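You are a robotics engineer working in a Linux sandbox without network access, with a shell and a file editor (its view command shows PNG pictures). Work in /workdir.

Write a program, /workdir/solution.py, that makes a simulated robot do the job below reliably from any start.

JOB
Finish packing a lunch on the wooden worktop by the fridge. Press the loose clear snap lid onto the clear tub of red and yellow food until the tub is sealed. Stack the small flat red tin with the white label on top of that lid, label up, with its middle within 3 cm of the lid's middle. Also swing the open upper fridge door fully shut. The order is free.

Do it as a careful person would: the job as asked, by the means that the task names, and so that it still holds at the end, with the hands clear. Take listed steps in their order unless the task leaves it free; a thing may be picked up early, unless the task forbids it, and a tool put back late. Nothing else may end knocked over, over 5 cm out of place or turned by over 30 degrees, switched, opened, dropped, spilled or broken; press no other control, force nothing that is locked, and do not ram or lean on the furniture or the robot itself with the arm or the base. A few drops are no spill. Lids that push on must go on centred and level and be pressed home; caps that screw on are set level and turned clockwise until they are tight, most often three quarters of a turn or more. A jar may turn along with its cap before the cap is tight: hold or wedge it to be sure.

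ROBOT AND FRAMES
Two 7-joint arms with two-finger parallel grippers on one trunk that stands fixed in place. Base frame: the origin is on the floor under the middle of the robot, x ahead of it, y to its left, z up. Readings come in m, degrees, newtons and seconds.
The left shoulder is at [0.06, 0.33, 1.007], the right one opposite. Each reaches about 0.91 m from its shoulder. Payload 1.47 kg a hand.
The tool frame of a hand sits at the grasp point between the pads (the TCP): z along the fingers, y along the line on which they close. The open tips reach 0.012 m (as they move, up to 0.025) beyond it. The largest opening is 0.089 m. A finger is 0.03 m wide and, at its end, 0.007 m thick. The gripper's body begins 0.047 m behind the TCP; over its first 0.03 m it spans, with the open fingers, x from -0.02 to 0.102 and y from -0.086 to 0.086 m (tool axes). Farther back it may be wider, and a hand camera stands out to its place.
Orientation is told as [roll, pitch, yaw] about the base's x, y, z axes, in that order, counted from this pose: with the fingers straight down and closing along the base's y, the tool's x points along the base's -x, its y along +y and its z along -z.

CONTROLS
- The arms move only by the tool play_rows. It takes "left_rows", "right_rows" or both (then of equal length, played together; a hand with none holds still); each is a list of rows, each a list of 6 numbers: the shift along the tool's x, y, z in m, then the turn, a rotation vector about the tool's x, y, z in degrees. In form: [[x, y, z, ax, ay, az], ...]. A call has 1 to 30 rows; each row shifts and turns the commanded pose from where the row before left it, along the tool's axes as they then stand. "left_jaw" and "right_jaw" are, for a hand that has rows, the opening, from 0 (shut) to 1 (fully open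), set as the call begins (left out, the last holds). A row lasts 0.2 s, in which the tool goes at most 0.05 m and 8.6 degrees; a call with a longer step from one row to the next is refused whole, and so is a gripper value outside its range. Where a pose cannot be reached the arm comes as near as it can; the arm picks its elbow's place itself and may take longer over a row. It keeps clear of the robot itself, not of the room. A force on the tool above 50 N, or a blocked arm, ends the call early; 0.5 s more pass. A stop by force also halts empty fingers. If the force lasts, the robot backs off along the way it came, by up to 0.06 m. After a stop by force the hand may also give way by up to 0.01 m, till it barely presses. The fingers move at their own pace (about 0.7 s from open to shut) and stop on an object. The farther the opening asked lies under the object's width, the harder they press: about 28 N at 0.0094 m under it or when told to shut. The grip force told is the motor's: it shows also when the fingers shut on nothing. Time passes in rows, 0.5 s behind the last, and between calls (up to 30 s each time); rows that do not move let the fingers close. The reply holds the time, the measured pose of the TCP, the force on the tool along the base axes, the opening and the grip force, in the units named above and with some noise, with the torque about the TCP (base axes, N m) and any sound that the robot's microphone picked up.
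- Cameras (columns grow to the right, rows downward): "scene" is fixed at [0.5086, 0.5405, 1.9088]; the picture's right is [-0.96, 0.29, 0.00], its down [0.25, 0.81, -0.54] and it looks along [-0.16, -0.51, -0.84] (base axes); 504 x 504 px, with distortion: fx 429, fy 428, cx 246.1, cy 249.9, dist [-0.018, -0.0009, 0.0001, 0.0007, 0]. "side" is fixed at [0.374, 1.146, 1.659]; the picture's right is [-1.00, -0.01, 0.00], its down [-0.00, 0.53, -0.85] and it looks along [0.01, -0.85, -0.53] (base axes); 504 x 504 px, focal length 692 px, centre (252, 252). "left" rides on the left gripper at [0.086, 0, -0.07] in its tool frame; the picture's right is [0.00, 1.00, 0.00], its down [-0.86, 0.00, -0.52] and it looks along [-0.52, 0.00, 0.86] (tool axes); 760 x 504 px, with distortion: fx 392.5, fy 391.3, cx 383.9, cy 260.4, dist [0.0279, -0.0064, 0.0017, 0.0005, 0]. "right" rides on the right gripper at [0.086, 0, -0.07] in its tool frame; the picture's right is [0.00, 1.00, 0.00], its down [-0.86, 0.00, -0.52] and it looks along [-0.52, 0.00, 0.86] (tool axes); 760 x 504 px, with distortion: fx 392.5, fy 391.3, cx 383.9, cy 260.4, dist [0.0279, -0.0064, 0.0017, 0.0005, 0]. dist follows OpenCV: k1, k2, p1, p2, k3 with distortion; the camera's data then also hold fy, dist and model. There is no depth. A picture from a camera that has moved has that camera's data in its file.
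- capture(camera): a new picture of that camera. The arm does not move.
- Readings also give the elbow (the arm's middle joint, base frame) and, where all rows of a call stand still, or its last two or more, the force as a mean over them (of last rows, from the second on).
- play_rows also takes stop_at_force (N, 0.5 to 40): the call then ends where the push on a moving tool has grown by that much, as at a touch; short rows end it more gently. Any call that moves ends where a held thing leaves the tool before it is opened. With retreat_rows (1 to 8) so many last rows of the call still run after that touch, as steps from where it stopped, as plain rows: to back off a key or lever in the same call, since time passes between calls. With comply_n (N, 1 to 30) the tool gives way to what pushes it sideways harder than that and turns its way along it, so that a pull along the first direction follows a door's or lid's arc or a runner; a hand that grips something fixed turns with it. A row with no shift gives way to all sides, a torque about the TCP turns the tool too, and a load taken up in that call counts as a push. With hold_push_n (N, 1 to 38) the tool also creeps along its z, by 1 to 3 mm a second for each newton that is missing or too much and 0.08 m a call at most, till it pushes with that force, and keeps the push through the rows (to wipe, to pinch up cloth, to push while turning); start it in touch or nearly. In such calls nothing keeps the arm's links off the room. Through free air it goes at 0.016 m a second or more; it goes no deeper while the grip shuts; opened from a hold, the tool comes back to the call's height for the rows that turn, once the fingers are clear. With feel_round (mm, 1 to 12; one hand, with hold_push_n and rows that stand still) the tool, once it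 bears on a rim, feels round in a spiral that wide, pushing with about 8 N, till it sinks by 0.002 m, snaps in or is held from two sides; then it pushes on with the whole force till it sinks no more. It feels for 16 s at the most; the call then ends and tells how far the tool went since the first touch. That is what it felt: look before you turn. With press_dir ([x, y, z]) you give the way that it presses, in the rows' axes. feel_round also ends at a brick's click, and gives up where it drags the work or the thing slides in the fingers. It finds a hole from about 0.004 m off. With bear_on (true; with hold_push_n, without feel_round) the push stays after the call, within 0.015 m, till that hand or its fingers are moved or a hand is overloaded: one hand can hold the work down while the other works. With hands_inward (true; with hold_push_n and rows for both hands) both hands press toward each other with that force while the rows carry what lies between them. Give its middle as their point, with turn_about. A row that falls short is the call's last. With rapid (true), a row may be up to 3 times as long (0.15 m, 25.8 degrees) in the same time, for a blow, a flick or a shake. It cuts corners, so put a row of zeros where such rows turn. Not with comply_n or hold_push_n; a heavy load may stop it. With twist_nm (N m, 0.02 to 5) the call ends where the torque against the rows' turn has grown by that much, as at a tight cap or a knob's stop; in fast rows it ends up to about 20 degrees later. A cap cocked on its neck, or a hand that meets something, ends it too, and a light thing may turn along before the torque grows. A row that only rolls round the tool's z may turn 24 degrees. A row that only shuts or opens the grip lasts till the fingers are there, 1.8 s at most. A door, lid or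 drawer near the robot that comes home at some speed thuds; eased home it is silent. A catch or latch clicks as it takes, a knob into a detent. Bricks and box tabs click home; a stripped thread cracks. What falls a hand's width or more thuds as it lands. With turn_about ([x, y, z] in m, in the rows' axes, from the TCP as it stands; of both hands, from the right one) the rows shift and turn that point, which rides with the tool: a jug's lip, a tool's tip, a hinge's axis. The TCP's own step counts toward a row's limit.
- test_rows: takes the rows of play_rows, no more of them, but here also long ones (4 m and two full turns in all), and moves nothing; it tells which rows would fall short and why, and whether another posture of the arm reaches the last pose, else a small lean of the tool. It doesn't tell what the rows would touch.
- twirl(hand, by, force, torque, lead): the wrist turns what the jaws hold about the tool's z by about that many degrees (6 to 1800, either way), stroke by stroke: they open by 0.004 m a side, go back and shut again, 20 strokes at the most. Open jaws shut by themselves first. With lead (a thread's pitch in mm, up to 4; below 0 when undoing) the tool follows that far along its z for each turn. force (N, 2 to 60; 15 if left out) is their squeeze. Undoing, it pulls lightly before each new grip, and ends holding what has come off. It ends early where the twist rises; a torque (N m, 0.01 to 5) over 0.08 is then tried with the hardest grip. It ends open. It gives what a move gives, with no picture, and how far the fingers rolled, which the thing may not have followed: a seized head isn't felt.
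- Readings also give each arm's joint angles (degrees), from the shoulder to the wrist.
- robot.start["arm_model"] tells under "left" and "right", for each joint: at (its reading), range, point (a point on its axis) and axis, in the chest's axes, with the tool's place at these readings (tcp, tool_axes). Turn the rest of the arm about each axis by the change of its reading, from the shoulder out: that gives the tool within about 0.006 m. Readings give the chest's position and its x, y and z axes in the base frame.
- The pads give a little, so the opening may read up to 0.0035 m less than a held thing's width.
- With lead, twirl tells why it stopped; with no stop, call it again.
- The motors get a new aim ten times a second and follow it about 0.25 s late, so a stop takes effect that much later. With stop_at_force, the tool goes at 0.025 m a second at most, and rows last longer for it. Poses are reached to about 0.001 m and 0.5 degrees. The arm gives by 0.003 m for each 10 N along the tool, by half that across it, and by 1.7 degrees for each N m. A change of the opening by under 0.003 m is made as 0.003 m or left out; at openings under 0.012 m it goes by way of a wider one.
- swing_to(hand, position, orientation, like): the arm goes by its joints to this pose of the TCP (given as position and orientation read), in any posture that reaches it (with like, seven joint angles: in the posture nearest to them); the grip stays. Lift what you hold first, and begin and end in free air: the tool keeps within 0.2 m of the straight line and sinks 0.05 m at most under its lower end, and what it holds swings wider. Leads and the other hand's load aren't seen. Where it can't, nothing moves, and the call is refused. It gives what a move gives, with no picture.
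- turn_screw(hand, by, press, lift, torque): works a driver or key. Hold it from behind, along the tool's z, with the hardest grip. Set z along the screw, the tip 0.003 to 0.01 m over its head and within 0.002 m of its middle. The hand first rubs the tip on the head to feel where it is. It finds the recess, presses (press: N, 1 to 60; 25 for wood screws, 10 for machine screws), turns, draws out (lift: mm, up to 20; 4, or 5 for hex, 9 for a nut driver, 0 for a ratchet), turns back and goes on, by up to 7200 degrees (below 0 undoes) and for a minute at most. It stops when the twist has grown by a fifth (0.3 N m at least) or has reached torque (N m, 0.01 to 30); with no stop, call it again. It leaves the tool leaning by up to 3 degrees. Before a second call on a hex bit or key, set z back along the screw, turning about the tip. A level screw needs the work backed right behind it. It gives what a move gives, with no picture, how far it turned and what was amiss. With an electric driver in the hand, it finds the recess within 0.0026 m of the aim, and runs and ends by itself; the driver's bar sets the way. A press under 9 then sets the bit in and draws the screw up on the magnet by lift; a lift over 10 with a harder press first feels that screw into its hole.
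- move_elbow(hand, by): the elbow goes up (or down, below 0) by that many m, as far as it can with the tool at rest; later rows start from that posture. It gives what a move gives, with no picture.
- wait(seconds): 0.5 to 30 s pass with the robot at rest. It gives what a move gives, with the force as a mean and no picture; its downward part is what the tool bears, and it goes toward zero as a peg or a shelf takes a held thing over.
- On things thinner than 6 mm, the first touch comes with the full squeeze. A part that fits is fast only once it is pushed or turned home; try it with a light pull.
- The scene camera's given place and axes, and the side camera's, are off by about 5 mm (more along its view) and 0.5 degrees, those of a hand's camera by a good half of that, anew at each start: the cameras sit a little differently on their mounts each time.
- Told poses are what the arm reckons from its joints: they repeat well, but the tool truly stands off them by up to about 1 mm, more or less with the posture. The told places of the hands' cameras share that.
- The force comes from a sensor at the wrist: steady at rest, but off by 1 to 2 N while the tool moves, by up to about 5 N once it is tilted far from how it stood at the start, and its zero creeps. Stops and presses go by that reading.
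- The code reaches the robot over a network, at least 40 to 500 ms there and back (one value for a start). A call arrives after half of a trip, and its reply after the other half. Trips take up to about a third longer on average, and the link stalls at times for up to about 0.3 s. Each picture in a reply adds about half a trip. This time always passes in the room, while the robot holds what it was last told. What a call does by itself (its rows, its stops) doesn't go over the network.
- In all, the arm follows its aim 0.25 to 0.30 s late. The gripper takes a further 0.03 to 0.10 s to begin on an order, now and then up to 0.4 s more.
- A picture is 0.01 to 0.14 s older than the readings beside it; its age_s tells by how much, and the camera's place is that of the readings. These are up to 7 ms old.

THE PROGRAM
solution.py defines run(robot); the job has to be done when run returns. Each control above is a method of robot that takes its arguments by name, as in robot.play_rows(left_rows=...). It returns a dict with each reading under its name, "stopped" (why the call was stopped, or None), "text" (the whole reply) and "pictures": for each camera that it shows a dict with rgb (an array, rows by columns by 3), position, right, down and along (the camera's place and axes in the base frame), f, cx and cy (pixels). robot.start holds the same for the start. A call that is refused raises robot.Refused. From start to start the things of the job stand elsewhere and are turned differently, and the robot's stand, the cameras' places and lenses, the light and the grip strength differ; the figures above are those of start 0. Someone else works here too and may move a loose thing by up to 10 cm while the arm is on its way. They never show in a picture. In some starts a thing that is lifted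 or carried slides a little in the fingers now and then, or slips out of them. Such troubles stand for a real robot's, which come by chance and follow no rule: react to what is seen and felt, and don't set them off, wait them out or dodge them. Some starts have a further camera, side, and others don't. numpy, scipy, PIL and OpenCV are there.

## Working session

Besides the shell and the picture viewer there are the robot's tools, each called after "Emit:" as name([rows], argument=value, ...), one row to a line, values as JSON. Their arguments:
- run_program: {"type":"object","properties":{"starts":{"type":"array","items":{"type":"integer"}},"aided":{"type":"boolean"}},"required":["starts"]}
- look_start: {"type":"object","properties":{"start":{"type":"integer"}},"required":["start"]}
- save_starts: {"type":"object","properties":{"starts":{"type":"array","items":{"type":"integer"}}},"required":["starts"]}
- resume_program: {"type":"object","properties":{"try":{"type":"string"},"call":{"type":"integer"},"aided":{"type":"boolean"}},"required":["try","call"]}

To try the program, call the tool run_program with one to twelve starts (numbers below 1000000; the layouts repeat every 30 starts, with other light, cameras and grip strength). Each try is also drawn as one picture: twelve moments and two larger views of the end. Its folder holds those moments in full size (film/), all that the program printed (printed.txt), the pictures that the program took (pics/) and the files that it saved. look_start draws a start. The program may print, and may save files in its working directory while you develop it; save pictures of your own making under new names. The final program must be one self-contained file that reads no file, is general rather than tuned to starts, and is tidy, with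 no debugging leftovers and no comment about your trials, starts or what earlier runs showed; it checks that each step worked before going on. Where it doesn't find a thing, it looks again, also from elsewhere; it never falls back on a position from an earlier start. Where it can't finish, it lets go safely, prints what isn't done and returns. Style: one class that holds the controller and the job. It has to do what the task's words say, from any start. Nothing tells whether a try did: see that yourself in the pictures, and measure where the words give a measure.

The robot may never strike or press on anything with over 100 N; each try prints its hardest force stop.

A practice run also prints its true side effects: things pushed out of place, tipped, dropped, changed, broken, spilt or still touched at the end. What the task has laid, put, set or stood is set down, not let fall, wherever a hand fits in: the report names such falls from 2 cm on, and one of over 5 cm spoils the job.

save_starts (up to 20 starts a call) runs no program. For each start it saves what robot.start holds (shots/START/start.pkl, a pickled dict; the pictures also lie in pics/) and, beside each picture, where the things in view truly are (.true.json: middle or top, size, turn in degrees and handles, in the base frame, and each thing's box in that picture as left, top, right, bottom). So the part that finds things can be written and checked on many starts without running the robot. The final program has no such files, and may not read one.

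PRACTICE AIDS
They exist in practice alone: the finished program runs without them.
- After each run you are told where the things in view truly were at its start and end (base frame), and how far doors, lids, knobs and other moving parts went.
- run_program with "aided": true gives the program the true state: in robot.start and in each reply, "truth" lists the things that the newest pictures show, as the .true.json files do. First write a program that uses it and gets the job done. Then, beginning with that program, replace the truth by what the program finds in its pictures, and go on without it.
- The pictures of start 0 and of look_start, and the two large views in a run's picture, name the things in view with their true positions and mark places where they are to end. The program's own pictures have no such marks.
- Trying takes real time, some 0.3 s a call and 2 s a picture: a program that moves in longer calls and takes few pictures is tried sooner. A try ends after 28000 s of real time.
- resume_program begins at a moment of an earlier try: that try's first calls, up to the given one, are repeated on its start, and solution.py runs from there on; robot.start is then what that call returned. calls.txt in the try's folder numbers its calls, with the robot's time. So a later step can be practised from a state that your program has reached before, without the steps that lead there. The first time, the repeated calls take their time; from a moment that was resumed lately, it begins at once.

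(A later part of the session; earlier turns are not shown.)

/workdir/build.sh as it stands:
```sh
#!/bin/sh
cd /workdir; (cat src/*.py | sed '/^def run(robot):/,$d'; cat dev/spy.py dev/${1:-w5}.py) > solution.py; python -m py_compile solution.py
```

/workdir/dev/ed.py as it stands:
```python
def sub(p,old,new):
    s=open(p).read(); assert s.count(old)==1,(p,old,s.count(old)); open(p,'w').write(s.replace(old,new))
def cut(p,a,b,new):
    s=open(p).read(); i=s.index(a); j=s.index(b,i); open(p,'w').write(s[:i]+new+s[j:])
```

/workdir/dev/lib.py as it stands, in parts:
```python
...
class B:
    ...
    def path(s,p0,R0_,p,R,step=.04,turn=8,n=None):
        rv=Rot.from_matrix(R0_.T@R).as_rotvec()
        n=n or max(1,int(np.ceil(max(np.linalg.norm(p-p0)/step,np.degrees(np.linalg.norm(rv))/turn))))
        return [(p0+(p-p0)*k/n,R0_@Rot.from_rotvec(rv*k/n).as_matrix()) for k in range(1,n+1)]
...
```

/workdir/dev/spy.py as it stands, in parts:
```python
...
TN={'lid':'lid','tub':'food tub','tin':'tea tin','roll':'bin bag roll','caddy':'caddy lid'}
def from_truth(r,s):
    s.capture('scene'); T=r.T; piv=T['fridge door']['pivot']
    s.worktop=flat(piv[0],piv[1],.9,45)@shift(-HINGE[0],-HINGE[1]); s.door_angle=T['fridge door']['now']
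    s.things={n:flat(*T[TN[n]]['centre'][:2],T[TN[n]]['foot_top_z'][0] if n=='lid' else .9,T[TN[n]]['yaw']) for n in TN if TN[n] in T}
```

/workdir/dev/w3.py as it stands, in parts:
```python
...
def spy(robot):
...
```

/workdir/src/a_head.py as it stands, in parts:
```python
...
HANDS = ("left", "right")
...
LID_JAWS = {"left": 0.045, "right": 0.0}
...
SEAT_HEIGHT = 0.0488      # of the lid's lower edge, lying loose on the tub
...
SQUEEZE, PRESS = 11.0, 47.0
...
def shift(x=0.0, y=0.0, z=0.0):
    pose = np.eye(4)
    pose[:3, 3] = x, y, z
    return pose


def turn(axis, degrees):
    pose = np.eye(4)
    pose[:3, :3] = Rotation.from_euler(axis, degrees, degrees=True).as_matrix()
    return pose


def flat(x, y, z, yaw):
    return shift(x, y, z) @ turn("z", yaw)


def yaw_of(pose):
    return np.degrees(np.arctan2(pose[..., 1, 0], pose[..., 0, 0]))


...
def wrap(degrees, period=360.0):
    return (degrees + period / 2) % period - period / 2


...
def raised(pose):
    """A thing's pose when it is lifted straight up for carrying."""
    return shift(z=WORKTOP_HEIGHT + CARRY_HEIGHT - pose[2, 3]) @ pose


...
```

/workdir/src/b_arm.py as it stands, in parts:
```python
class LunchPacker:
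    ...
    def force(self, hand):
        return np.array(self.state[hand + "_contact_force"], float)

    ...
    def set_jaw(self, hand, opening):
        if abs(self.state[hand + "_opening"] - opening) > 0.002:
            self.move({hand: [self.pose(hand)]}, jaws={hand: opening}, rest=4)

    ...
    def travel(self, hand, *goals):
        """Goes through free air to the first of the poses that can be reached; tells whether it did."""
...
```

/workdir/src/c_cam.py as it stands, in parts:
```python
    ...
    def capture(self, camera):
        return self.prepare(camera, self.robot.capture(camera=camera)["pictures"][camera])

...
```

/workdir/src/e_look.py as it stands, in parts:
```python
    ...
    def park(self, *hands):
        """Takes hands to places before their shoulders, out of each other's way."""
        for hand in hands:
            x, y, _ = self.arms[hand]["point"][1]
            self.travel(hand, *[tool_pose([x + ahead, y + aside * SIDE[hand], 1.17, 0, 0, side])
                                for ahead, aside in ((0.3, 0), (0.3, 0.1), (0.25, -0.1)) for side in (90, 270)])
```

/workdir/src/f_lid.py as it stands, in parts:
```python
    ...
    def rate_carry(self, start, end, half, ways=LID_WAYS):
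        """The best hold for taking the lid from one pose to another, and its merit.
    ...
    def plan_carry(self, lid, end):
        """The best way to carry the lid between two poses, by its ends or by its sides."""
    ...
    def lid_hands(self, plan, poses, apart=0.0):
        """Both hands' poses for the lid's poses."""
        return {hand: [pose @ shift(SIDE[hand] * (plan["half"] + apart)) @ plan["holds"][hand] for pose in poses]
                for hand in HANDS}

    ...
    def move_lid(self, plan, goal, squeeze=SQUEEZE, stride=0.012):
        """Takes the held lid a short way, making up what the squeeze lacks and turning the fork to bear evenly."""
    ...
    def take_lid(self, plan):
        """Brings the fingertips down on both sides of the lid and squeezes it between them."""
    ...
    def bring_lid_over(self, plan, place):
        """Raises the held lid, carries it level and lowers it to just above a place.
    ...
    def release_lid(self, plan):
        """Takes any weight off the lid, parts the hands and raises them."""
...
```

```bash
cd /workdir && cat > dev/w14.py <<'E'
def run(robot):
    r,s=spy(robot); from_truth(r,s); rng=np.random.default_rng(int(1e4*abs(robot.start['left_position'][2])))
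    def true():
        s.capture('left'); T=r.T
        return [flat(*T[TN[n]]['centre'][:2],T[TN[n]]['foot_top_z'][0],T[TN[n]]['yaw']) for n in ('lid','tub')]+[T['lid']['centre'][2],T['lid']['tilt']]
    s.door_angle=35.; out=open('res.txt','w')
    plan,m=s.plan_carry(s.things['lid'],s.things['tub']@shift(z=SEAT_HEIGHT))
    s.park('right')
    for hand,(ready,) in s.lid_hands(plan,[raised(plan['start'])],0.007).items():
        s.set_jaw(hand,LID_JAWS[hand]); assert s.travel(hand,ready)
    q=np.linalg.inv(s.things['tub']@shift(z=SEAT_HEIGHT))@plan['end']; q=turn('z',90*round(yaw_of(q)/90))
    ql=turn('z',90*round(yaw_of(np.linalg.inv(s.things['lid'])@plan['start'])/90))
    H=[0.004,0.0015,0.0]
    for k in range(NCYC):
        h=H[k%len(H)]
        try:
            s.take_lid(plan)
            end=s.things['tub']@flat(*rng.normal(0,0.001,2),SEAT_HEIGHT,rng.normal(0,.6))@q
            s.bring_lid_over(plan,end)
            l0,t0,_,_=true(); n0=r.n
            s.move_lid(plan,shift(z=h)@end,SQUEEZE/2,stride=0.004 if h>.003 else 0.002)
            F=[s.force(x)[2] for x in HANDS]
            l1,t1,z1,tl1=true()
        except Setback as e:
            print(k,e,file=out); s.release_lid(plan); break
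        s.release_lid(plan)
        l2,t2,z2,tl2=true(); d=lambda a,b:1000*np.hypot(*(a-b)[:2,3])
        print(n0,'h %.1f before %.1f %.0f held: F %.1f %.1f z %.3f tub %.1f released: tub %.1f %.0f off %.1f z %.3f t%d'%(h*1000,d(l0,t0),wrap(yaw_of(l0)-yaw_of(t0),180),*F,z1,d(t1,t0),d(t2,t0),yaw_of(t2)-yaw_of(t0),d(l2,t2),z2,tl2),s.heard,file=out,flush=True)
        if d(l2,t2)>15: break
        s.things['tub']=t2; l2[2,3]=z2-0.0047; s.things['lid']=l2
        st=l2@ql; plan,m=s.rate_carry(st,st,plan['half'],plan['ways'])
        if plan is None: break
NCYC=15
E
./build.sh w14
```

```text
(no output)
```

Emit:
run_program(starts=[260,270,271,276,277,278], aided=true)

```text
start 260: the program ran to its end; ended at 176 s after 105 calls; force stops 0; side effects: none; picture: runs/056_start260/film.png
truly, at the start (base frame, m): fridge door middle [0.669, -0.622, 1.262], turned to 35.0 degrees (shut 0.0, open 112.0); food tub middle [0.542, 0.167, 0.927], turned 37.0 degrees; tea tin middle [0.678, 0.035, 0.913], turned -138.0 degrees; lid middle [0.332, 0.332, 0.905], turned 45.0 degrees
truly, at the end (base frame, m): fridge door middle [0.669, -0.622, 1.262], turned to 35.0 degrees (shut 0.0, open 112.0); food tub middle [0.531, 0.164, 0.927], turned 39.0 degrees; tea tin middle [0.678, 0.035, 0.913], turned -138.0 degrees; lid middle [0.524, 0.158, 0.955], turned 39.0 degrees; caddy lid middle [0.76, 0.216, 0.968], turned 45.0 degrees; bin bag roll middle [0.633, 0.357, 0.922], turned 135.0 degrees; tea bag caddy middle [0.76, 0.216, 0.931], turned 45.0 degrees; utensil unit top drawer middle [0.505, 0.346, 0.767], slid to 0.0 (shut 0.0, open 0.384); contact grill dial middle [0.705, 0.624, 0.934], turned to 0.0 degrees (shut 0.0, open 160.0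); contact grill lid middle [0.856, 0.601, 0.988], turned to -0.0 degrees (shut 0.0, open 98.0)
truly, parts that move: fridge door turns from 0 (shut) to 112 (open) degrees: 35 at the start, 35 to 35 on the way, 35 at the end; utensil unit top drawer slides from 0 (shut) to 384 (open) mm: 0 at the start, 0 to 0 on the way, 0 at the end; minute timer knob turns from 0 (shut) to 300 (open) degrees: 0 at the start, 0 to 0 on the way, 0 at the end; contact grill dial turns from 0 (shut) to 160 (open) degrees: 0 at the start, 0 to 0 on the way, 0 at the end; utensil unit middle drawer slides from 0 (shut) to 384 (open) mm: 0 at the start, 0 to 0 on the way, 0 at the end; contact grill lid turns from 0 (shut) to 98 (open) degrees: -0 at the start, -0 to -0 on the way, -0 at the end

start 270: the program ran to its end; ended at 127 s after 88 calls; force stops 0; side effects: none; picture: runs/056_start270/film.png
truly, at the start (base frame, m): fridge door middle [0.669, -0.622, 1.262], turned to 35.0 degrees (shut 0.0, open 112.0); food tub middle [0.486, 0.165, 0.927], turned -132.0 degrees; tea tin middle [0.55, 0.073, 0.913], turned 70.0 degrees; lid middle [0.332, 0.332, 0.905], turned 45.0 degrees; bin bag roll middle [0.605, 0.293, 0.922], turned 135.0 degrees; caddy lid middle [0.732, 0.152, 0.968], turned 45.0 degrees
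truly, at the end (base frame, m): fridge door middle [0.669, -0.622, 1.262], turned to 35.0 degrees (shut 0.0, open 112.0); food tub middle [0.485, 0.168, 0.927], turned -131.0 degrees; tea tin middle [0.55, 0.073, 0.913], turned 70.0 degrees; lid middle [0.472, 0.153, 0.955], turned 49.0 degrees; bin bag roll middle [0.605, 0.293, 0.922], turned 135.0 degrees; caddy lid middle [0.732, 0.152, 0.968], turned 45.0 degrees; tea bag caddy middle [0.732, 0.152, 0.931], turned 45.0 degrees
truly, parts that move: fridge door turns from 0 (shut) to 112 (open) degrees: 35 at the start, 35 to 35 on the way, 35 at the end; minute timer knob turns from 0 (shut) to 300 (open) degrees: 0 at the start, 0 to 0 on the way, 0 at the end

start 271: the program ran to its end; ended at 315 s after 224 calls; force stops 0; side effects: none; picture: runs/056_start271/film.png
truly, at the start (base frame, m): fridge door middle [0.704, -0.657, 1.262], turned to 35.0 degrees (shut 0.0, open 112.0); food tub middle [0.498, 0.137, 0.927], turned 105.0 degrees; tea tin middle [0.697, 0.056, 0.913], turned 13.0 degrees; lid middle [0.368, 0.297, 0.905], turned 45.0 degrees
truly, at the end (base frame, m): fridge door middle [0.704, -0.657, 1.262], turned to 35.0 degrees (shut 0.0, open 112.0); food tub middle [0.5, 0.127, 0.927], turned 117.0 degrees; tea tin middle [0.697, 0.056, 0.913], turned 13.0 degrees; lid middle [0.498, 0.129, 0.956], turned 118.0 degrees; bin bag roll middle [0.661, 0.329, 0.922], turned 135.0 degrees; caddy lid middle [0.788, 0.187, 0.968], turned 45.0 degrees; tea bag caddy middle [0.788, 0.187, 0.931], turned 45.0 degrees
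truly, parts that move: fridge door turns from 0 (shut) to 112 (open) degrees: 35 at the start, 35 to 35 on the way, 35 at the end; contact grill dial turns from 0 (shut) to 160 (open) degrees: 0 at the start, 0 to 0 on the way, 0 at the end

start 276: the program ran to its end; ended at 382 s after 257 calls; force stops 0; side effects: none; picture: runs/056_start276/film.png
truly, at the start (base frame, m): fridge door middle [0.669, -0.622, 1.262], turned to 35.0 degrees (shut 0.0, open 112.0); food tub middle [0.489, 0.239, 0.927], turned -149.0 degrees; tea tin middle [0.588, -0.014, 0.913], turned 121.0 degrees; lid middle [0.332, 0.332, 0.905], turned 45.0 degrees
truly, at the end (base frame, m): fridge door middle [0.669, -0.622, 1.262], turned to 35.0 degrees (shut 0.0, open 112.0); food tub middle [0.484, 0.246, 0.927], turned -145.0 degrees; tea tin middle [0.588, -0.014, 0.913], turned 121.0 degrees; lid middle [0.482, 0.244, 0.956], turned 34.0 degrees; bin bag roll middle [0.603, 0.387, 0.922], turned 135.0 degrees; caddy lid middle [0.73, 0.246, 0.968], turned 45.0 degrees; tea bag caddy middle [0.73, 0.246, 0.931], turned 45.0 degrees; utensil unit top drawer middle [0.505, 0.346, 0.767], slid to 0.0 (shut 0.0, open 0.384); minute timer knob middle [0.493, 0.674, 0.889], turned to 0.0 degrees (shut 0.0, open 300.0); contact grill middle [0.872, 0.585, 0.947], turned -135.0 degrees
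truly, parts that move: fridge door turns from 0 (shut) to 112 (open) degrees: 35 at the start, 35 to 35 on the way, 35 at the end; utensil unit top drawer slides from 0 (shut) to 384 (open) mm: 0 at the start, 0 to 0 on the way, 0 at the end; minute timer knob turns from 0 (shut) to 300 (open) degrees: 0 at the start, 0 to 0 on the way, 0 at the end; utensil unit middle drawer slides from 0 (shut) to 384 (open) mm: 0 at the start, 0 to 0 on the way, 0 at the end; contact grill lid turns from 0 (shut) to 98 (open) degrees: -0 at the start, -0 to -0 on the way, -0 at the end; contact grill dial turns from 0 (shut) to 160 (open) degrees: 0 at the start, 0 to 0 on the way, 0 at the end

start 277: the program ran to its end; ended at 94 s after 60 calls; force stops 0; side effects: none; picture: runs/056_start277/film.png
truly, at the start (base frame, m): fridge door middle [0.669, -0.622, 1.262], turned to 35.0 degrees (shut 0.0, open 112.0); food tub middle [0.453, 0.199, 0.927], turned -53.0 degrees; tea tin middle [0.602, 0.094, 0.913], turned -101.0 degrees; lid middle [0.332, 0.332, 0.905], turned 45.0 degrees; caddy lid middle [0.757, 0.218, 0.968], turned 45.0 degrees; bin bag roll middle [0.63, 0.36, 0.922], turned 135.0 degrees
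truly, at the end (base frame, m): fridge door middle [0.669, -0.622, 1.262], turned to 35.0 degrees (shut 0.0, open 112.0); food tub middle [0.454, 0.197, 0.927], turned -53.0 degrees; tea tin middle [0.602, 0.094, 0.913], turned -101.0 degrees; lid middle [0.448, 0.202, 0.957], turned 128.0 degrees; caddy lid middle [0.757, 0.218, 0.968], turned 45.0 degrees; bin bag roll middle [0.63, 0.36, 0.922], turned 135.0 degrees; tea bag caddy middle [0.757, 0.218, 0.931], turned 45.0 degrees; minute timer knob middle [0.493, 0.674, 0.889], turned to 0.0 degrees (shut 0.0, open 300.0)
truly, parts that move: fridge door turns from 0 (shut) to 112 (open) degrees: 35 at the start, 35 to 35 on the way, 35 at the end; minute timer knob turns from 0 (shut) to 300 (open) degrees: 0 at the start, 0 to 0 on the way, 0 at the end

start 278: the program ran to its end; ended at 142 s after 89 calls; force stops 0; side effects: none; picture: runs/056_start278/film.png
truly, at the start (base frame, m): fridge door middle [0.704, -0.657, 1.262], turned to 35.0 degrees (shut 0.0, open 112.0); food tub middle [0.537, 0.201, 0.927], turned 107.0 degrees; tea tin middle [0.617, -0.053, 0.913], turned -7.0 degrees; lid middle [0.368, 0.297, 0.905], turned 45.0 degrees
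truly, at the end (base frame, m): fridge door middle [0.704, -0.657, 1.262], turned to 35.0 degrees (shut 0.0, open 112.0); food tub middle [0.542, 0.194, 0.927], turned 106.0 degrees; tea tin middle [0.617, -0.053, 0.913], turned -7.0 degrees; lid middle [0.548, 0.177, 0.955], turned 106.0 degrees; bin bag roll middle [0.654, 0.271, 0.922], turned 135.0 degrees; caddy lid middle [0.781, 0.13, 0.968], turned 45.0 degrees; tea bag caddy middle [0.781, 0.13, 0.931], turned 45.0 degrees; contact grill dial middle [0.74, 0.589, 0.934], turned to 0.0 degrees (shut 0.0, open 160.0)
truly, parts that move: fridge door turns from 0 (shut) to 112 (open) degrees: 35 at the start, 35 to 35 on the way, 35 at the end; contact grill dial turns from 0 (shut) to 160 (open) degrees: 0 at the start, 0 to 0 on the way, 0 at the end; utensil unit middle drawer slides from 0 (shut) to 384 (open) mm: 0 at the start, 0 to 0 on the way, 0 at the end
```

```bash
cd /workdir && for d in runs/056_*; do echo $d; cat $d/res.txt; done
```

```text
runs/056_start260
27 h 4.0 before 2.2 -1 held: F 0.2 0.4 z 0.958 tub 0.0 released: tub 0.0 0 off 2.2 z 0.956 t2 
43 h 1.5 before 2.0 2 held: F 0.2 1.5 z 0.955 tub 2.2 released: tub 2.2 1 off 1.0 z 0.953 t0 
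59 h 0.0 before 2.2 0 held: F 1.9 1.4 z 0.956 tub 0.0 released: tub 2.0 0 off 0.0 z 0.953 t0 
75 h 4.0 before 3.2 1 held: F -0.1 0.4 z 0.959 tub 0.0 released: tub 0.0 0 off 2.2 z 0.956 t2 
91 h 1.5 before 3.0 0 held: F 0.1 1.1 z 0.956 tub 0.0 released: tub 0.0 0 off 3.6 z 0.956 t2 
5 the lid was not caught between the hands
runs/056_start270
26 h 4.0 before 2.2 0 held: F 0.0 0.0 z 0.959 tub 0.0 released: tub 0.0 0 off 3.6 z 0.956 t2 
42 h 1.5 before 2.0 1 held: F 0.3 0.8 z 0.956 tub 1.0 released: tub 2.0 0 off 0.0 z 0.953 t0 
58 h 0.0 before 2.8 0 held: F 2.0 0.1 z 0.956 tub 0.0 released: tub 0.0 0 off 2.8 z 0.955 t2 
74 h 4.0 before 3.2 -1 held: F 0.0 0.2 z 0.959 tub 0.0 released: tub 0.0 0 off 3.6 z 0.956 t2 
4 the lid was not caught between the hands
runs/056_start271
27 h 4.0 before 2.2 0 held: F -0.2 -0.3 z 0.959 tub 0.0 released: tub 0.0 0 off 2.0 z 0.956 t2 
43 h 1.5 before 1.4 0 held: F 0.4 0.3 z 0.953 tub 1.4 released: tub 1.4 0 off 1.0 z 0.953 t0 
59 h 0.0 before 1.0 1 held: F 1.2 2.7 z 0.955 tub 0.0 released: tub 1.4 0 off 1.0 z 0.953 t0 
75 h 4.0 before 1.0 1 held: F -0.3 -0.2 z 0.958 tub 0.0 released: tub 0.0 0 off 1.0 z 0.953 t0 
91 h 1.5 before 1.0 -1 held: F -0.4 -0.2 z 0.955 tub 0.0 released: tub 0.0 -1 off 0.0 z 0.953 t0 
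107 h 0.0 before 1.0 0 held: F 0.4 0.4 z 0.954 tub 1.4 released: tub 1.0 0 off 1.0 z 0.953 t0 
123 h 4.0 before 2.0 -1 held: F -0.1 -0.2 z 0.958 tub 0.0 released: tub 0.0 0 off 0.0 z 0.953 t0 
139 h 1.5 before 1.0 -1 held: F -0.1 -0.5 z 0.955 tub 1.4 released: tub 1.4 0 off 0.0 z 0.953 t0 
155 h 0.0 before 1.4 1 held: F -0.3 -0.2 z 0.954 tub 1.4 released: tub 1.4 0 off 0.0 z 0.953 t0 
171 h 4.0 before 1.0 1 held: F -0.3 0.1 z 0.958 tub 0.0 released: tub 0.0 0 off 0.0 z 0.953 t0 
187 h 1.5 before 0.0 1 held: F -0.1 -0.4 z 0.955 tub 0.0 released: tub 15.0 11 off 0.0 z 0.953 t0 
203 h 0.0 before 2.0 0 held: F 0.1 -0.1 z 0.954 tub 1.0 released: tub 1.4 0 off 1.0 z 0.953 t0 
219 h 4.0 before 2.2 0 held: F -0.2 -0.7 z 0.958 tub 0.0 released: tub 0.0 0 off 2.8 z 0.956 t2 
runs/056_start276
25 h 4.0 before 3.2 -1 held: F 0.2 0.8 z 0.959 tub 0.0 released: tub 0.0 0 off 3.0 z 0.958 t4 
41 h 1.5 before 2.2 -1 held: F 0.5 0.8 z 0.956 tub 0.0 released: tub 3.0 -2 off 1.0 z 0.953 t0 
57 h 0.0 before 3.6 -1 held: F 2.8 0.6 z 0.956 tub 0.0 released: tub 0.0 0 off 2.2 z 0.955 t2 
73 h 4.0 before 2.2 1 held: F 0.0 0.9 z 0.958 tub 0.0 released: tub 0.0 0 off 2.8 z 0.956 t2 
89 h 1.5 before 0.0 1 held: F 0.2 2.1 z 0.956 tub 0.0 released: tub 0.0 0 off 0.0 z 0.953 t0 
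105 h 0.0 before 1.0 -2 held: F 3.1 5.0 z 0.958 tub 0.0 released: tub 0.0 0 off 0.0 z 0.958 t0 
122 h 4.0 before 3.2 1 held: F 0.0 0.3 z 0.958 tub 0.0 released: tub 0.0 0 off 2.8 z 0.955 t2 
138 h 1.5 before 1.0 1 held: F 0.0 0.7 z 0.956 tub 0.0 released: tub 0.0 0 off 0.0 z 0.953 t0 
154 h 0.0 before 1.4 -1 held: F -0.1 0.2 z 0.955 tub 1.0 released: tub 1.4 0 off 0.0 z 0.953 t0 
170 h 4.0 before 4.1 1 held: F 0.1 0.3 z 0.959 tub 0.0 released: tub 0.0 0 off 4.5 z 0.955 t2 
186 h 1.5 before 2.2 0 held: F 0.0 1.4 z 0.957 tub 0.0 released: tub 1.0 0 off 2.2 z 0.956 t2 
202 h 0.0 before 2.0 -1 held: F 1.4 5.7 z 0.957 tub 0.0 released: tub 1.4 0 off 1.0 z 0.953 t0 
220 h 4.0 before 1.0 -1 held: F -0.1 0.6 z 0.958 tub 0.0 released: tub 0.0 0 off 0.0 z 0.953 t0 
236 h 1.5 before 4.2 1 held: F 1.4 1.3 z 0.957 tub 0.0 released: tub 0.0 0 off 5.0 z 0.955 t2 
252 h 0.0 before 2.2 -1 held: F 0.1 2.6 z 0.956 tub 0.0 released: tub 0.0 0 off 2.8 z 0.956 t2 
runs/056_start277
31 h 4.0 before 1.0 0 held: F 0.1 0.1 z 0.959 tub 0.0 released: tub 1.0 0 off 4.5 z 0.955 t3 
47 h 1.5 before 2.2 1 held: F 0.5 3.4 z 0.958 tub 0.0 released: tub 0.0 0 off 4.5 z 0.958 t4 
2 the lid was not caught between the hands
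runs/056_start278
27 h 4.0 before 1.4 0 held: F -0.2 0.0 z 0.959 tub 0.0 released: tub 0.0 0 off 0.0 z 0.953 t0 
43 h 1.5 before 2.0 1 held: F 0.4 2.0 z 0.957 tub 0.0 released: tub 1.4 0 off 1.0 z 0.953 t0 
59 h 0.0 before 1.0 -2 held: F 0.4 0.0 z 0.954 tub 1.4 released: tub 1.4 -2 off 1.4 z 0.953 t0 
75 h 4.0 before 3.2 1 held: F 0.4 0.0 z 0.958 tub 0.0 released: tub 0.0 0 off 2.0 z 0.956 t2 
4 the lid was not caught between the hands
```

```bash
cd /workdir && python - <<'E'
import sys; sys.path.insert(0,'dev')
from ed import *
s=open('dev/w14.py').read()
i=s.index("    H=[0.004")
s=s[:i]+'''    t0=s.things['tub']; seated=False
    for k in range(NCYC):
        h=H[k%len(H)]
        try:
            s.take_lid(plan)
            end=t0@flat(*rng.normal(0,0.0005,2),SEAT_HEIGHT,rng.normal(0,.3))@q
            if k==0: s.bring_lid_over(plan,end)
            else: s.move_lid(plan,shift(z=0.010)@end,SQUEEZE*0.6,stride=0.006)
            s.move_lid(plan,shift(z=h)@end,SQUEEZE/2,stride=0.004 if h>.003 else 0.002)
            F=[s.force(x)[2] for x in HANDS]; err=''
        except Setback as e: err=str(e); F=[0,0]
        n0=r.n; s.release_lid(plan)
        l2,t2,z2,tl2=true(); d=lambda a,b:1000*np.hypot(*(a-b)[:2,3])
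        print(n0,'h %.1f F %.1f %.1f tub %.1f %.0f off %.1f z %.3f t%d'%(h*1000,*F,d(t2,t0),wrap(yaw_of(t2)-yaw_of(t0)),d(l2,t2),z2,tl2),s.heard,err,file=out,flush=True)
        if d(l2,t2)>25 or z2<.95: break
        s.things['tub']=t0=t2; l2[2,3]=.9+SEAT_HEIGHT; s.things['lid']=l2
        st=l2@ql; plan,m=s.rate_carry(st,st,plan['half'],plan['ways'])
        if plan is None: break
NCYC=30; H=[0.004,0.0]
'''
open('dev/w15.py','w').write(s)
open('dev/t54.py','w').write('''import glob,sys,numpy as np,collections
D=collections.defaultdict(list)
for f in sorted(sum([glob.glob('runs/'+a+'/res.txt') for a in sys.argv[1:]],[])):
    for l in open(f):
        w=l.split()
        if len(w)>14: print(f[5:17],l.strip()); continue
        D[w[2]].append((float(w[7]),float(w[8]),float(w[10]),float(w[12]),max(float(w[4]),float(w[5])),f[5:17]+':'+w[0]))
for h,v in D.items():
    a=np.array([x[:5] for x in v]); print('h',h,'n',len(a),'seated %.2f'%(a[:,3]<.9545).mean(),'tub pct',np.percentile(a[:,0],[50,75,90]).round(1),'F max',a[:,4].max(),'top',[(x[0],x[1],x[5]) for x in sorted(v,reverse=True)[:6]])
''')
E
./build.sh w15
```

```text
(no output)
```

Emit:
run_program(starts=[260,271,276,278,279,281,282,287], aided=true)

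```text
start 260: the program ran to its end; ended at 555 s after 321 calls; force stops 0; side effects: none; picture: runs/057_start260/film.png
truly, at the start (base frame, m): fridge door middle [0.669, -0.622, 1.262], turned to 35.0 degrees (shut 0.0, open 112.0); food tub middle [0.542, 0.167, 0.927], turned 37.0 degrees; tea tin middle [0.678, 0.035, 0.913], turned -138.0 degrees; lid middle [0.332, 0.332, 0.905], turned 45.0 degrees
truly, at the end (base frame, m): fridge door middle [0.669, -0.622, 1.262], turned to 35.0 degrees (shut 0.0, open 112.0); food tub middle [0.522, 0.173, 0.927], turned 44.0 degrees; tea tin middle [0.678, 0.035, 0.913], turned -138.0 degrees; lid middle [0.522, 0.173, 0.953], turned 45.0 degrees; bin bag roll middle [0.633, 0.357, 0.922], turned 135.0 degrees; caddy lid middle [0.76, 0.216, 0.968], turned 45.0 degrees; tea bag caddy middle [0.76, 0.216, 0.931], turned 45.0 degrees; utensil unit top drawer middle [0.505, 0.346, 0.767], slid to 0.0 (shut 0.0, open 0.384); contact grill dial middle [0.705, 0.624, 0.934], turned to 0.0 degrees (shut 0.0, open 160.0); contact grill lid middle [0.856, 0.601, 0.988], turned to -0.0 degrees (shut 0.0, open 98.0); contact grill middle [0.872, 0.585, 0.947], turned -135.0 degrees
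truly, parts that move: fridge door turns from 0 (shut) to 112 (open) degrees: 35 at the start, 35 to 35 on the way, 35 at the end; utensil unit top drawer slides from 0 (shut) to 384 (open) mm: 0 at the start, 0 to 0 on the way, 0 at the end; minute timer knob turns from 0 (shut) to 300 (open) degrees: 0 at the start, 0 to 0 on the way, 0 at the end; contact grill dial turns from 0 (shut) to 160 (open) degrees: 0 at the start, 0 to 0 on the way, 0 at the end; utensil unit middle drawer slides from 0 (shut) to 384 (open) mm: 0 at the start, 0 to 0 on the way, 0 at the end; contact grill lid turns from 0 (shut) to 98 (open) degrees: -0 at the start, -0 to -0 on the way, -0 at the end

start 271: the program ran to its end; ended at 494 s after 321 calls; force stops 0; side effects: none; picture: runs/057_start271/film.png
truly, at the start (base frame, m): fridge door middle [0.704, -0.657, 1.262], turned to 35.0 degrees (shut 0.0, open 112.0); food tub middle [0.498, 0.137, 0.927], turned 105.0 degrees; tea tin middle [0.697, 0.056, 0.913], turned 13.0 degrees; lid middle [0.368, 0.297, 0.905], turned 45.0 degrees
truly, at the end (base frame, m): fridge door middle [0.704, -0.657, 1.262], turned to 35.0 degrees (shut 0.0, open 112.0); food tub middle [0.527, 0.131, 0.927], turned 111.0 degrees; tea tin middle [0.697, 0.056, 0.913], turned 13.0 degrees; lid middle [0.527, 0.132, 0.953], turned 111.0 degrees; bin bag roll middle [0.661, 0.329, 0.922], turned 135.0 degrees; caddy lid middle [0.788, 0.187, 0.968], turned 45.0 degrees; tea bag caddy middle [0.788, 0.187, 0.931], turned 45.0 degrees
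truly, parts that move: fridge door turns from 0 (shut) to 112 (open) degrees: 35 at the start, 35 to 35 on the way, 35 at the end; contact grill dial turns from 0 (shut) to 160 (open) degrees: 0 at the start, 0 to 0 on the way, 0 at the end

start 276: the program ran to its end; ended at 279 s after 170 calls; force stops 0; side effects: none; picture: runs/057_start276/film.png
truly, at the start (base frame, m): fridge door middle [0.669, -0.622, 1.262], turned to 35.0 degrees (shut 0.0, open 112.0); food tub middle [0.489, 0.239, 0.927], turned -149.0 degrees; tea tin middle [0.588, -0.014, 0.913], turned 121.0 degrees; lid middle [0.332, 0.332, 0.905], turned 45.0 degrees
truly, at the end (base frame, m): fridge door middle [0.669, -0.622, 1.262], turned to 35.0 degrees (shut 0.0, open 112.0); food tub middle [0.477, 0.25, 0.927], turned -143.0 degrees; tea tin middle [0.588, -0.014, 0.913], turned 121.0 degrees; lid middle [0.452, 0.246, 0.956], turned 50.0 degrees; bin bag roll middle [0.603, 0.387, 0.922], turned 135.0 degrees; caddy lid middle [0.73, 0.246, 0.968], turned 45.0 degrees; tea bag caddy middle [0.73, 0.246, 0.931], turned 45.0 degrees; utensil unit top drawer middle [0.505, 0.346, 0.767], slid to 0.0 (shut 0.0, open 0.384); minute timer knob middle [0.493, 0.674, 0.889], turned to 0.0 degrees (shut 0.0, open 300.0); contact grill middle [0.872, 0.585, 0.947], turned -135.0 degrees; warming drawer knob middle [0.551, 0.733, 0.889], turned to -0.0 degrees (shut 0.0, open 80.0)
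truly, parts that move: fridge door turns from 0 (shut) to 112 (open) degrees: 35 at the start, 35 to 35 on the way, 35 at the end; utensil unit top drawer slides from 0 (shut) to 384 (open) mm: 0 at the start, 0 to 0 on the way, 0 at the end; minute timer knob turns from 0 (shut) to 300 (open) degrees: 0 at the start, 0 to 0 on the way, 0 at the end; utensil unit middle drawer slides from 0 (shut) to 384 (open) mm: 0 at the start, 0 to 0 on the way, 0 at the end; contact grill lid turns from 0 (shut) to 98 (open) degrees: -0 at the start, -0 to -0 on the way, -0 at the end; contact grill dial turns from 0 (shut) to 160 (open) degrees: 0 at the start, 0 to 0 on the way, 0 at the end; warming drawer knob turns from 0 (shut) to 80 (open) degrees: -0 at the start, -0 to -0 on the way, -0 at the end

start 278: the program ran to its end; ended at 169 s after 100 calls; force stops 0; side effects: none; picture: runs/057_start278/film.png
truly, at the start (base frame, m): fridge door middle [0.704, -0.657, 1.262], turned to 35.0 degrees (shut 0.0, open 112.0); food tub middle [0.537, 0.201, 0.927], turned 107.0 degrees; tea tin middle [0.617, -0.053, 0.913], turned -7.0 degrees; lid middle [0.368, 0.297, 0.905], turned 45.0 degrees
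truly, at the end (base frame, m): fridge door middle [0.704, -0.657, 1.262], turned to 35.0 degrees (shut 0.0, open 112.0); food tub middle [0.545, 0.198, 0.927], turned 108.0 degrees; tea tin middle [0.617, -0.053, 0.913], turned -7.0 degrees; lid middle [0.545, 0.198, 0.953], turned 109.0 degrees; bin bag roll middle [0.654, 0.271, 0.922], turned 135.0 degrees; caddy lid middle [0.781, 0.13, 0.968], turned 45.0 degrees; tea bag caddy middle [0.781, 0.13, 0.931], turned 45.0 degrees; contact grill dial middle [0.74, 0.589, 0.934], turned to 0.0 degrees (shut 0.0, open 160.0)
truly, parts that move: fridge door turns from 0 (shut) to 112 (open) degrees: 35 at the start, 35 to 35 on the way, 35 at the end; contact grill dial turns from 0 (shut) to 160 (open) degrees: 0 at the start, 0 to 0 on the way, 0 at the end; utensil unit middle drawer slides from 0 (shut) to 384 (open) mm: 0 at the start, 0 to 0 on the way, 0 at the end

start 279: the program ran to its end; ended at 572 s after 314 calls; force stops 0; side effects: none; picture: runs/057_start279/film.png
truly, at the start (base frame, m): fridge door middle [0.669, -0.622, 1.262], turned to 35.0 degrees (shut 0.0, open 112.0); food tub middle [0.477, 0.204, 0.927], turned 112.0 degrees; tea tin middle [0.608, 0.008, 0.913], turned 163.0 degrees; lid middle [0.332, 0.332, 0.905], turned 45.0 degrees; caddy lid middle [0.746, 0.166, 0.968], turned 45.0 degrees; bin bag roll middle [0.619, 0.308, 0.922], turned 135.0 degrees; tea bag caddy middle [0.746, 0.166, 0.931], turned 45.0 degrees
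truly, at the end (base frame, m): fridge door middle [0.669, -0.622, 1.262], turned to 35.0 degrees (shut 0.0, open 112.0); food tub middle [0.504, 0.194, 0.927], turned 115.0 degrees; tea tin middle [0.608, 0.008, 0.913], turned 163.0 degrees; lid middle [0.504, 0.194, 0.953], turned 114.0 degrees; bin bag roll middle [0.619, 0.308, 0.922], turned 135.0 degrees; caddy lid middle [0.746, 0.166, 0.968], turned 45.0 degrees; tea bag caddy middle [0.746, 0.166, 0.931], turned 45.0 degrees
truly, parts that move: fridge door turns from 0 (shut) to 112 (open) degrees: 35 at the start, 35 to 35 on the way, 35 at the end; utensil unit middle drawer slides from 0 (shut) to 384 (open) mm: 0 at the start, 0 to 0 on the way, 0 at the end; warming drawer knob turns from 0 (shut) to 80 (open) degrees: -0 at the start, -0 to -0 on the way, -0 at the end

start 281: the program ran to its end; ended at 479 s after 322 calls; force stops 0; side effects: none; picture: runs/057_start281/film.png
truly, at the start (base frame, m): fridge door middle [0.669, -0.693, 1.262], turned to 35.0 degrees (shut 0.0, open 112.0); food tub middle [0.525, 0.124, 0.927], turned -150.0 degrees; tea tin middle [0.635, -0.068, 0.913], turned 8.0 degrees; lid middle [0.332, 0.262, 0.905], turned 45.0 degrees
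truly, at the end (base frame, m): fridge door middle [0.669, -0.693, 1.262], turned to 35.0 degrees (shut 0.0, open 112.0); food tub middle [0.515, 0.133, 0.927], turned -144.0 degrees; tea tin middle [0.635, -0.068, 0.913], turned 8.0 degrees; lid middle [0.515, 0.133, 0.953], turned 37.0 degrees; bin bag roll middle [0.62, 0.3, 0.922], turned 135.0 degrees; caddy lid middle [0.747, 0.158, 0.968], turned 45.0 degrees; tea bag caddy middle [0.747, 0.158, 0.931], turned 45.0 degrees; contact grill dial middle [0.705, 0.554, 0.934], turned to 0.0 degrees (shut 0.0, open 160.0); contact grill lid middle [0.856, 0.53, 0.988], turned to -0.0 degrees (shut 0.0, open 98.0); contact grill middle [0.872, 0.514, 0.947], turned -135.0 degrees
truly, parts that move: fridge door turns from 0 (shut) to 112 (open) degrees: 35 at the start, 35 to 35 on the way, 35 at the end; contact grill dial turns from 0 (shut) to 160 (open) degrees: 0 at the start, 0 to 0 on the way, 0 at the end; contact grill lid turns from 0 (shut) to 98 (open) degrees: -0 at the start, -0 to -0 on the way, -0 at the end

start 282: the program ran to its end; ended at 70 s after 38 calls; force stops 0; side effects: none; picture: runs/057_start282/film.png
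truly, at the start (base frame, m): fridge door middle [0.704, -0.657, 1.262], turned to 35.0 degrees (shut 0.0, open 112.0); food tub middle [0.541, 0.23, 0.927], turned 76.0 degrees; tea tin middle [0.689, 0.046, 0.913], turned 99.0 degrees; lid middle [0.368, 0.297, 0.905], turned 45.0 degrees
truly, at the end (base frame, m): fridge door middle [0.704, -0.657, 1.262], turned to 35.0 degrees (shut 0.0, open 112.0); food tub middle [0.541, 0.231, 0.927], turned 75.0 degrees; tea tin middle [0.689, 0.046, 0.913], turned 99.0 degrees; lid middle [0.557, 0.161, 0.954], turned 51.0 degrees; bin bag roll middle [0.711, 0.329, 0.922], turned 135.0 degrees; utensil unit top drawer middle [0.54, 0.311, 0.767], slid to 0.0 (shut 0.0, open 0.384); caddy lid middle [0.838, 0.187, 0.968], turned 45.0 degrees; tea bag caddy middle [0.838, 0.187, 0.931], turned 45.0 degrees; contact grill lid middle [0.891, 0.565, 0.988], turned to -0.0 degrees (shut 0.0, open 98.0); contact grill middle [0.907, 0.55, 0.947], turned -135.0 degrees
truly, parts that move: fridge door turns from 0 (shut) to 112 (open) degrees: 35 at the start, 35 to 35 on the way, 35 at the end; utensil unit top drawer slides from 0 (shut) to 384 (open) mm: 0 at the start, 0 to 0 on the way, 0 at the end; contact grill dial turns from 0 (shut) to 160 (open) degrees: 0 at the start, 0 to 0 on the way, 0 at the end; contact grill lid turns from 0 (shut) to 98 (open) degrees: -0 at the start, -0 to -0 on the way, -0 at the end

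start 287: the program ran to its end; ended at 125 s after 79 calls; force stops 0; side effects: none; picture: runs/057_start287/film.png
truly, at the start (base frame, m): fridge door middle [0.669, -0.622, 1.262], turned to 35.0 degrees (shut 0.0, open 112.0); food tub middle [0.516, 0.242, 0.927], turned -150.0 degrees; tea tin middle [0.635, 0.024, 0.913], turned 81.0 degrees; lid middle [0.332, 0.332, 0.905], turned 45.0 degrees; bin bag roll middle [0.621, 0.369, 0.922], turned 135.0 degrees; caddy lid middle [0.748, 0.228, 0.968], turned 45.0 degrees
truly, at the end (base frame, m): fridge door middle [0.669, -0.622, 1.262], turned to 35.0 degrees (shut 0.0, open 112.0); food tub middle [0.523, 0.239, 0.927], turned -144.0 degrees; tea tin middle [0.635, 0.024, 0.913], turned 81.0 degrees; lid middle [0.489, 0.251, 0.956], turned 62.0 degrees; bin bag roll middle [0.621, 0.369, 0.922], turned 135.0 degrees; caddy lid middle [0.748, 0.228, 0.968], turned 45.0 degrees; tea bag caddy middle [0.748, 0.228, 0.931], turned 45.0 degrees; contact grill lid middle [0.856, 0.601, 0.988], turned to -0.0 degrees (shut 0.0, open 98.0); contact grill middle [0.872, 0.585, 0.947], turned -135.0 degrees
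truly, parts that move: fridge door turns from 0 (shut) to 112 (open) degrees: 35 at the start, 35 to 35 on the way, 35 at the end; contact grill lid turns from 0 (shut) to 98 (open) degrees: -0 at the start, -0 to -0 on the way, -0 at the end; contact grill dial turns from 0 (shut) to 160 (open) degrees: 0 at the start, 0 to 0 on the way, 0 at the end
```

```bash
cd /workdir && python dev/t54.py '057*'
```

```text
057_start279 236 h 0.0 F 0.0 0.0 tub 0.0 0 off 5.0 z 0.955 t2  the lid was not caught between the hands
057_start279 245 h 4.0 F 0.0 0.0 tub 0.0 0 off 7.2 z 0.955 t3  the lid was not caught between the hands
057_start279 253 h 0.0 F 0.0 0.0 tub 0.0 0 off 9.4 z 0.955 t3  the lid was not caught between the hands
057_start279 261 h 4.0 F 0.0 0.0 tub 0.0 0 off 12.1 z 0.955 t3  the lid was not caught between the hands
057_start287 76 h 0.0 F 0.0 0.0 tub 2.2 0 off 36.1 z 0.956 t5  the lid slipped out
h 4.0 n 74 seated 0.43 tub pct [1.4 2.  2.2] F max 3.0 top [(7.8, 6.0, '057_start287:67'), (6.7, 0.0, '057_start260:147'), (4.5, 1.0, '057_start281:127'), (4.2, 0.0, '057_start281:147'), (4.1, 1.0, '057_start260:308'), (4.1, 0.0, '057_start276:45')]
h 0.0 n 72 seated 0.65 tub pct [1.4 2.  2.8] F max 3.5 top [(7.2, -1.0, '057_start281:279'), (4.1, 0.0, '057_start281:319'), (3.6, 3.0, '057_start281:258'), (3.2, -3.0, '057_start281:198'), (3.0, 1.0, '057_start276:157'), (3.0, 1.0, '057_start276:137')]
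```

```bash
cd /workdir && for s in 276 278 282 287; do echo $s; tail -n 3 runs/057_start$s/res.txt; done; awk '$3=="0.0"' runs/057_start{260,271,279,281}/res.txt | cut -c1-70 | paste - - 
```

```text
276
147 h 4.0 F 0.0 0.1 tub 2.2 0 off 0.0 z 0.953 t0  
157 h 0.0 F -0.1 0.5 tub 3.0 1 off 1.0 z 0.953 t0  
167 h 4.0 F 0.1 -0.1 tub 1.0 1 off 25.3 z 0.956 t4  
278
77 h 0.0 F 0.3 2.0 tub 0.0 1 off 1.4 z 0.953 t0  
87 h 4.0 F -0.1 -0.2 tub 2.0 0 off 3.2 z 0.956 t2  
97 h 0.0 F 2.0 2.1 tub 0.0 0 off 0.0 z 0.953 t0  
282
25 h 4.0 F 0.5 0.1 tub 0.0 -1 off 2.8 z 0.956 t3  
35 h 0.0 F 0.4 -0.2 tub 1.0 0 off 71.8 z 0.954 t6  
287
57 h 0.0 F -0.4 1.1 tub 0.0 0 off 0.0 z 0.953 t0  
67 h 4.0 F -0.7 0.2 tub 7.8 6 off 1.0 z 1.007 t1  
76 h 0.0 F 0.0 0.0 tub 2.2 0 off 36.1 z 0.956 t5  the lid slipped out
37 h 0.0 F 0.0 0.4 tub 2.8 0 off 0.0 z 0.953 t0  	57 h 0.0 F 0.3 2.4 tub 1.0 0 off 3.2 z 0.956 t2  
77 h 0.0 F 0.3 1.1 tub 1.0 0 off 2.8 z 0.956 t2  	97 h 0.0 F -0.1 1.0 tub 0.0 1 off 2.2 z 0.956 t2  
117 h 0.0 F 0.7 1.8 tub 2.0 1 off 0.0 z 0.953 t0  	137 h 0.0 F 0.4 1.9 tub 1.0 0 off 2.2 z 0.956 t2  
158 h 0.0 F 0.5 0.4 tub 1.0 0 off 2.8 z 0.956 t2  	178 h 0.0 F 0.0 0.3 tub 2.0 0 off 0.0 z 0.953 t0  
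198 h 0.0 F 0.3 0.4 tub 1.4 0 off 3.6 z 0.957 t3  	218 h 0.0 F 0.2 0.8 tub 1.4 0 off 2.8 z 0.956 t2  
238 h 0.0 F 0.4 0.2 tub 1.0 1 off 3.6 z 0.955 t2  	258 h 0.0 F 0.4 0.0 tub 1.0 0 off 3.6 z 0.956 t2  
278 h 0.0 F 0.7 0.3 tub 0.0 0 off 2.2 z 0.956 t2  	298 h 0.0 F 0.6 -0.1 tub 2.2 0 off 0.0 z 0.953 t0  
318 h 0.0 F 0.8 2.6 tub 1.0 0 off 0.0 z 0.953 t0  	37 h 0.0 F -0.2 -0.5 tub 1.0 0 off 0.0 z 0.953 t0  
57 h 0.0 F 0.4 -0.3 tub 1.0 0 off 1.0 z 0.953 t0  	77 h 0.0 F -0.2 -0.4 tub 2.2 0 off 1.0 z 0.953 t0  
97 h 0.0 F -0.1 -0.2 tub 0.0 1 off 1.0 z 0.953 t0  	117 h 0.0 F -0.1 0.6 tub 2.2 0 off 1.0 z 0.953 t0  
137 h 0.0 F 0.2 0.0 tub 2.0 0 off 0.0 z 0.953 t0  	157 h 0.0 F -0.1 -0.1 tub 0.0 1 off 0.0 z 0.953 t0  
177 h 0.0 F 0.4 0.1 tub 1.0 0 off 1.0 z 0.953 t0  	197 h 0.0 F -0.2 -0.4 tub 1.4 0 off 1.0 z 0.953 t0  
217 h 0.0 F -0.2 -0.7 tub 1.4 0 off 0.0 z 0.953 t0  	237 h 0.0 F -0.2 -0.5 tub 1.4 0 off 1.4 z 0.953 t0  
257 h 0.0 F 0.7 3.1 tub 2.0 0 off 1.0 z 0.953 t0  	278 h 0.0 F 0.0 2.4 tub 0.0 0 off 0.0 z 0.953 t0  
298 h 0.0 F 1.3 2.1 tub 1.0 0 off 1.0 z 0.953 t0  	318 h 0.0 F -0.1 0.0 tub 0.0 0 off 1.0 z 0.953 t0  
37 h 0.0 F 1.3 2.7 tub 1.0 0 off 0.0 z 0.953 t0  	57 h 0.0 F 1.1 1.3 tub 1.4 -1 off 5.1 z 0.955 t2  
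77 h 0.0 F 0.9 1.2 tub 1.0 0 off 1.0 z 0.953 t0  	97 h 0.0 F 0.8 0.1 tub 1.4 0 off 1.0 z 0.953 t0  
117 h 0.0 F 1.0 0.1 tub 1.4 0 off 1.0 z 0.953 t0  	137 h 0.0 F 1.2 0.3 tub 2.2 0 off 1.0 z 0.953 t0  
157 h 0.0 F 0.8 -0.2 tub 1.0 1 off 1.0 z 0.953 t0  	177 h 0.0 F 1.2 3.2 tub 2.8 0 off 0.0 z 0.953 t0  
198 h 0.0 F 0.4 0.2 tub 1.0 1 off 1.0 z 0.953 t0  	218 h 0.0 F 1.0 0.4 tub 1.0 0 off 0.0 z 0.953 t0  
236 h 0.0 F 0.0 0.0 tub 0.0 0 off 5.0 z 0.955 t2  the lid was not caug	253 h 0.0 F 0.0 0.0 tub 0.0 0 off 9.4 z 0.955 t3  the lid was not caug
271 h 0.0 F 2.3 1.5 tub 1.4 0 off 6.3 z 0.955 t2  	291 h 0.0 F 0.5 0.6 tub 2.0 0 off 0.0 z 0.953 t0  
311 h 0.0 F 0.7 0.0 tub 0.0 1 off 0.0 z 0.953 t0  	36 h 0.0 F 0.1 0.8 tub 0.0 0 off 2.2 z 0.955 t2  
56 h 0.0 F 0.2 0.2 tub 1.4 2 off 0.0 z 0.953 t0  	76 h 0.0 F 1.1 2.3 tub 1.0 0 off 2.2 z 0.956 t2  
96 h 0.0 F 3.3 0.7 tub 2.0 0 off 2.8 z 0.956 t2  	117 h 0.0 F 1.8 1.8 tub 0.0 1 off 2.2 z 0.956 t2  
137 h 0.0 F 0.7 0.4 tub 1.4 1 off 1.4 z 0.953 t0  	157 h 0.0 F 3.4 1.0 tub 2.2 0 off 4.2 z 0.955 t2  
178 h 0.0 F 1.0 2.5 tub 0.0 0 off 3.2 z 0.957 t3  	198 h 0.0 F 0.8 2.5 tub 3.2 -3 off 0.0 z 0.953 t0  
218 h 0.0 F 0.6 0.5 tub 0.0 0 off 2.8 z 0.956 t2  	238 h 0.0 F 0.4 0.5 tub 2.0 0 off 1.0 z 0.953 t0  
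258 h 0.0 F 1.5 3.5 tub 3.6 3 off 1.0 z 0.956 t2  	279 h 0.0 F 2.4 1.6 tub 7.2 -1 off 4.2 z 0.957 t3  
299 h 0.0 F 0.2 0.5 tub 2.8 0 off 0.0 z 0.953 t0  	319 h 0.0 F 0.0 0.9 tub 4.1 0 off 0.0 z 0.953 t0  
```

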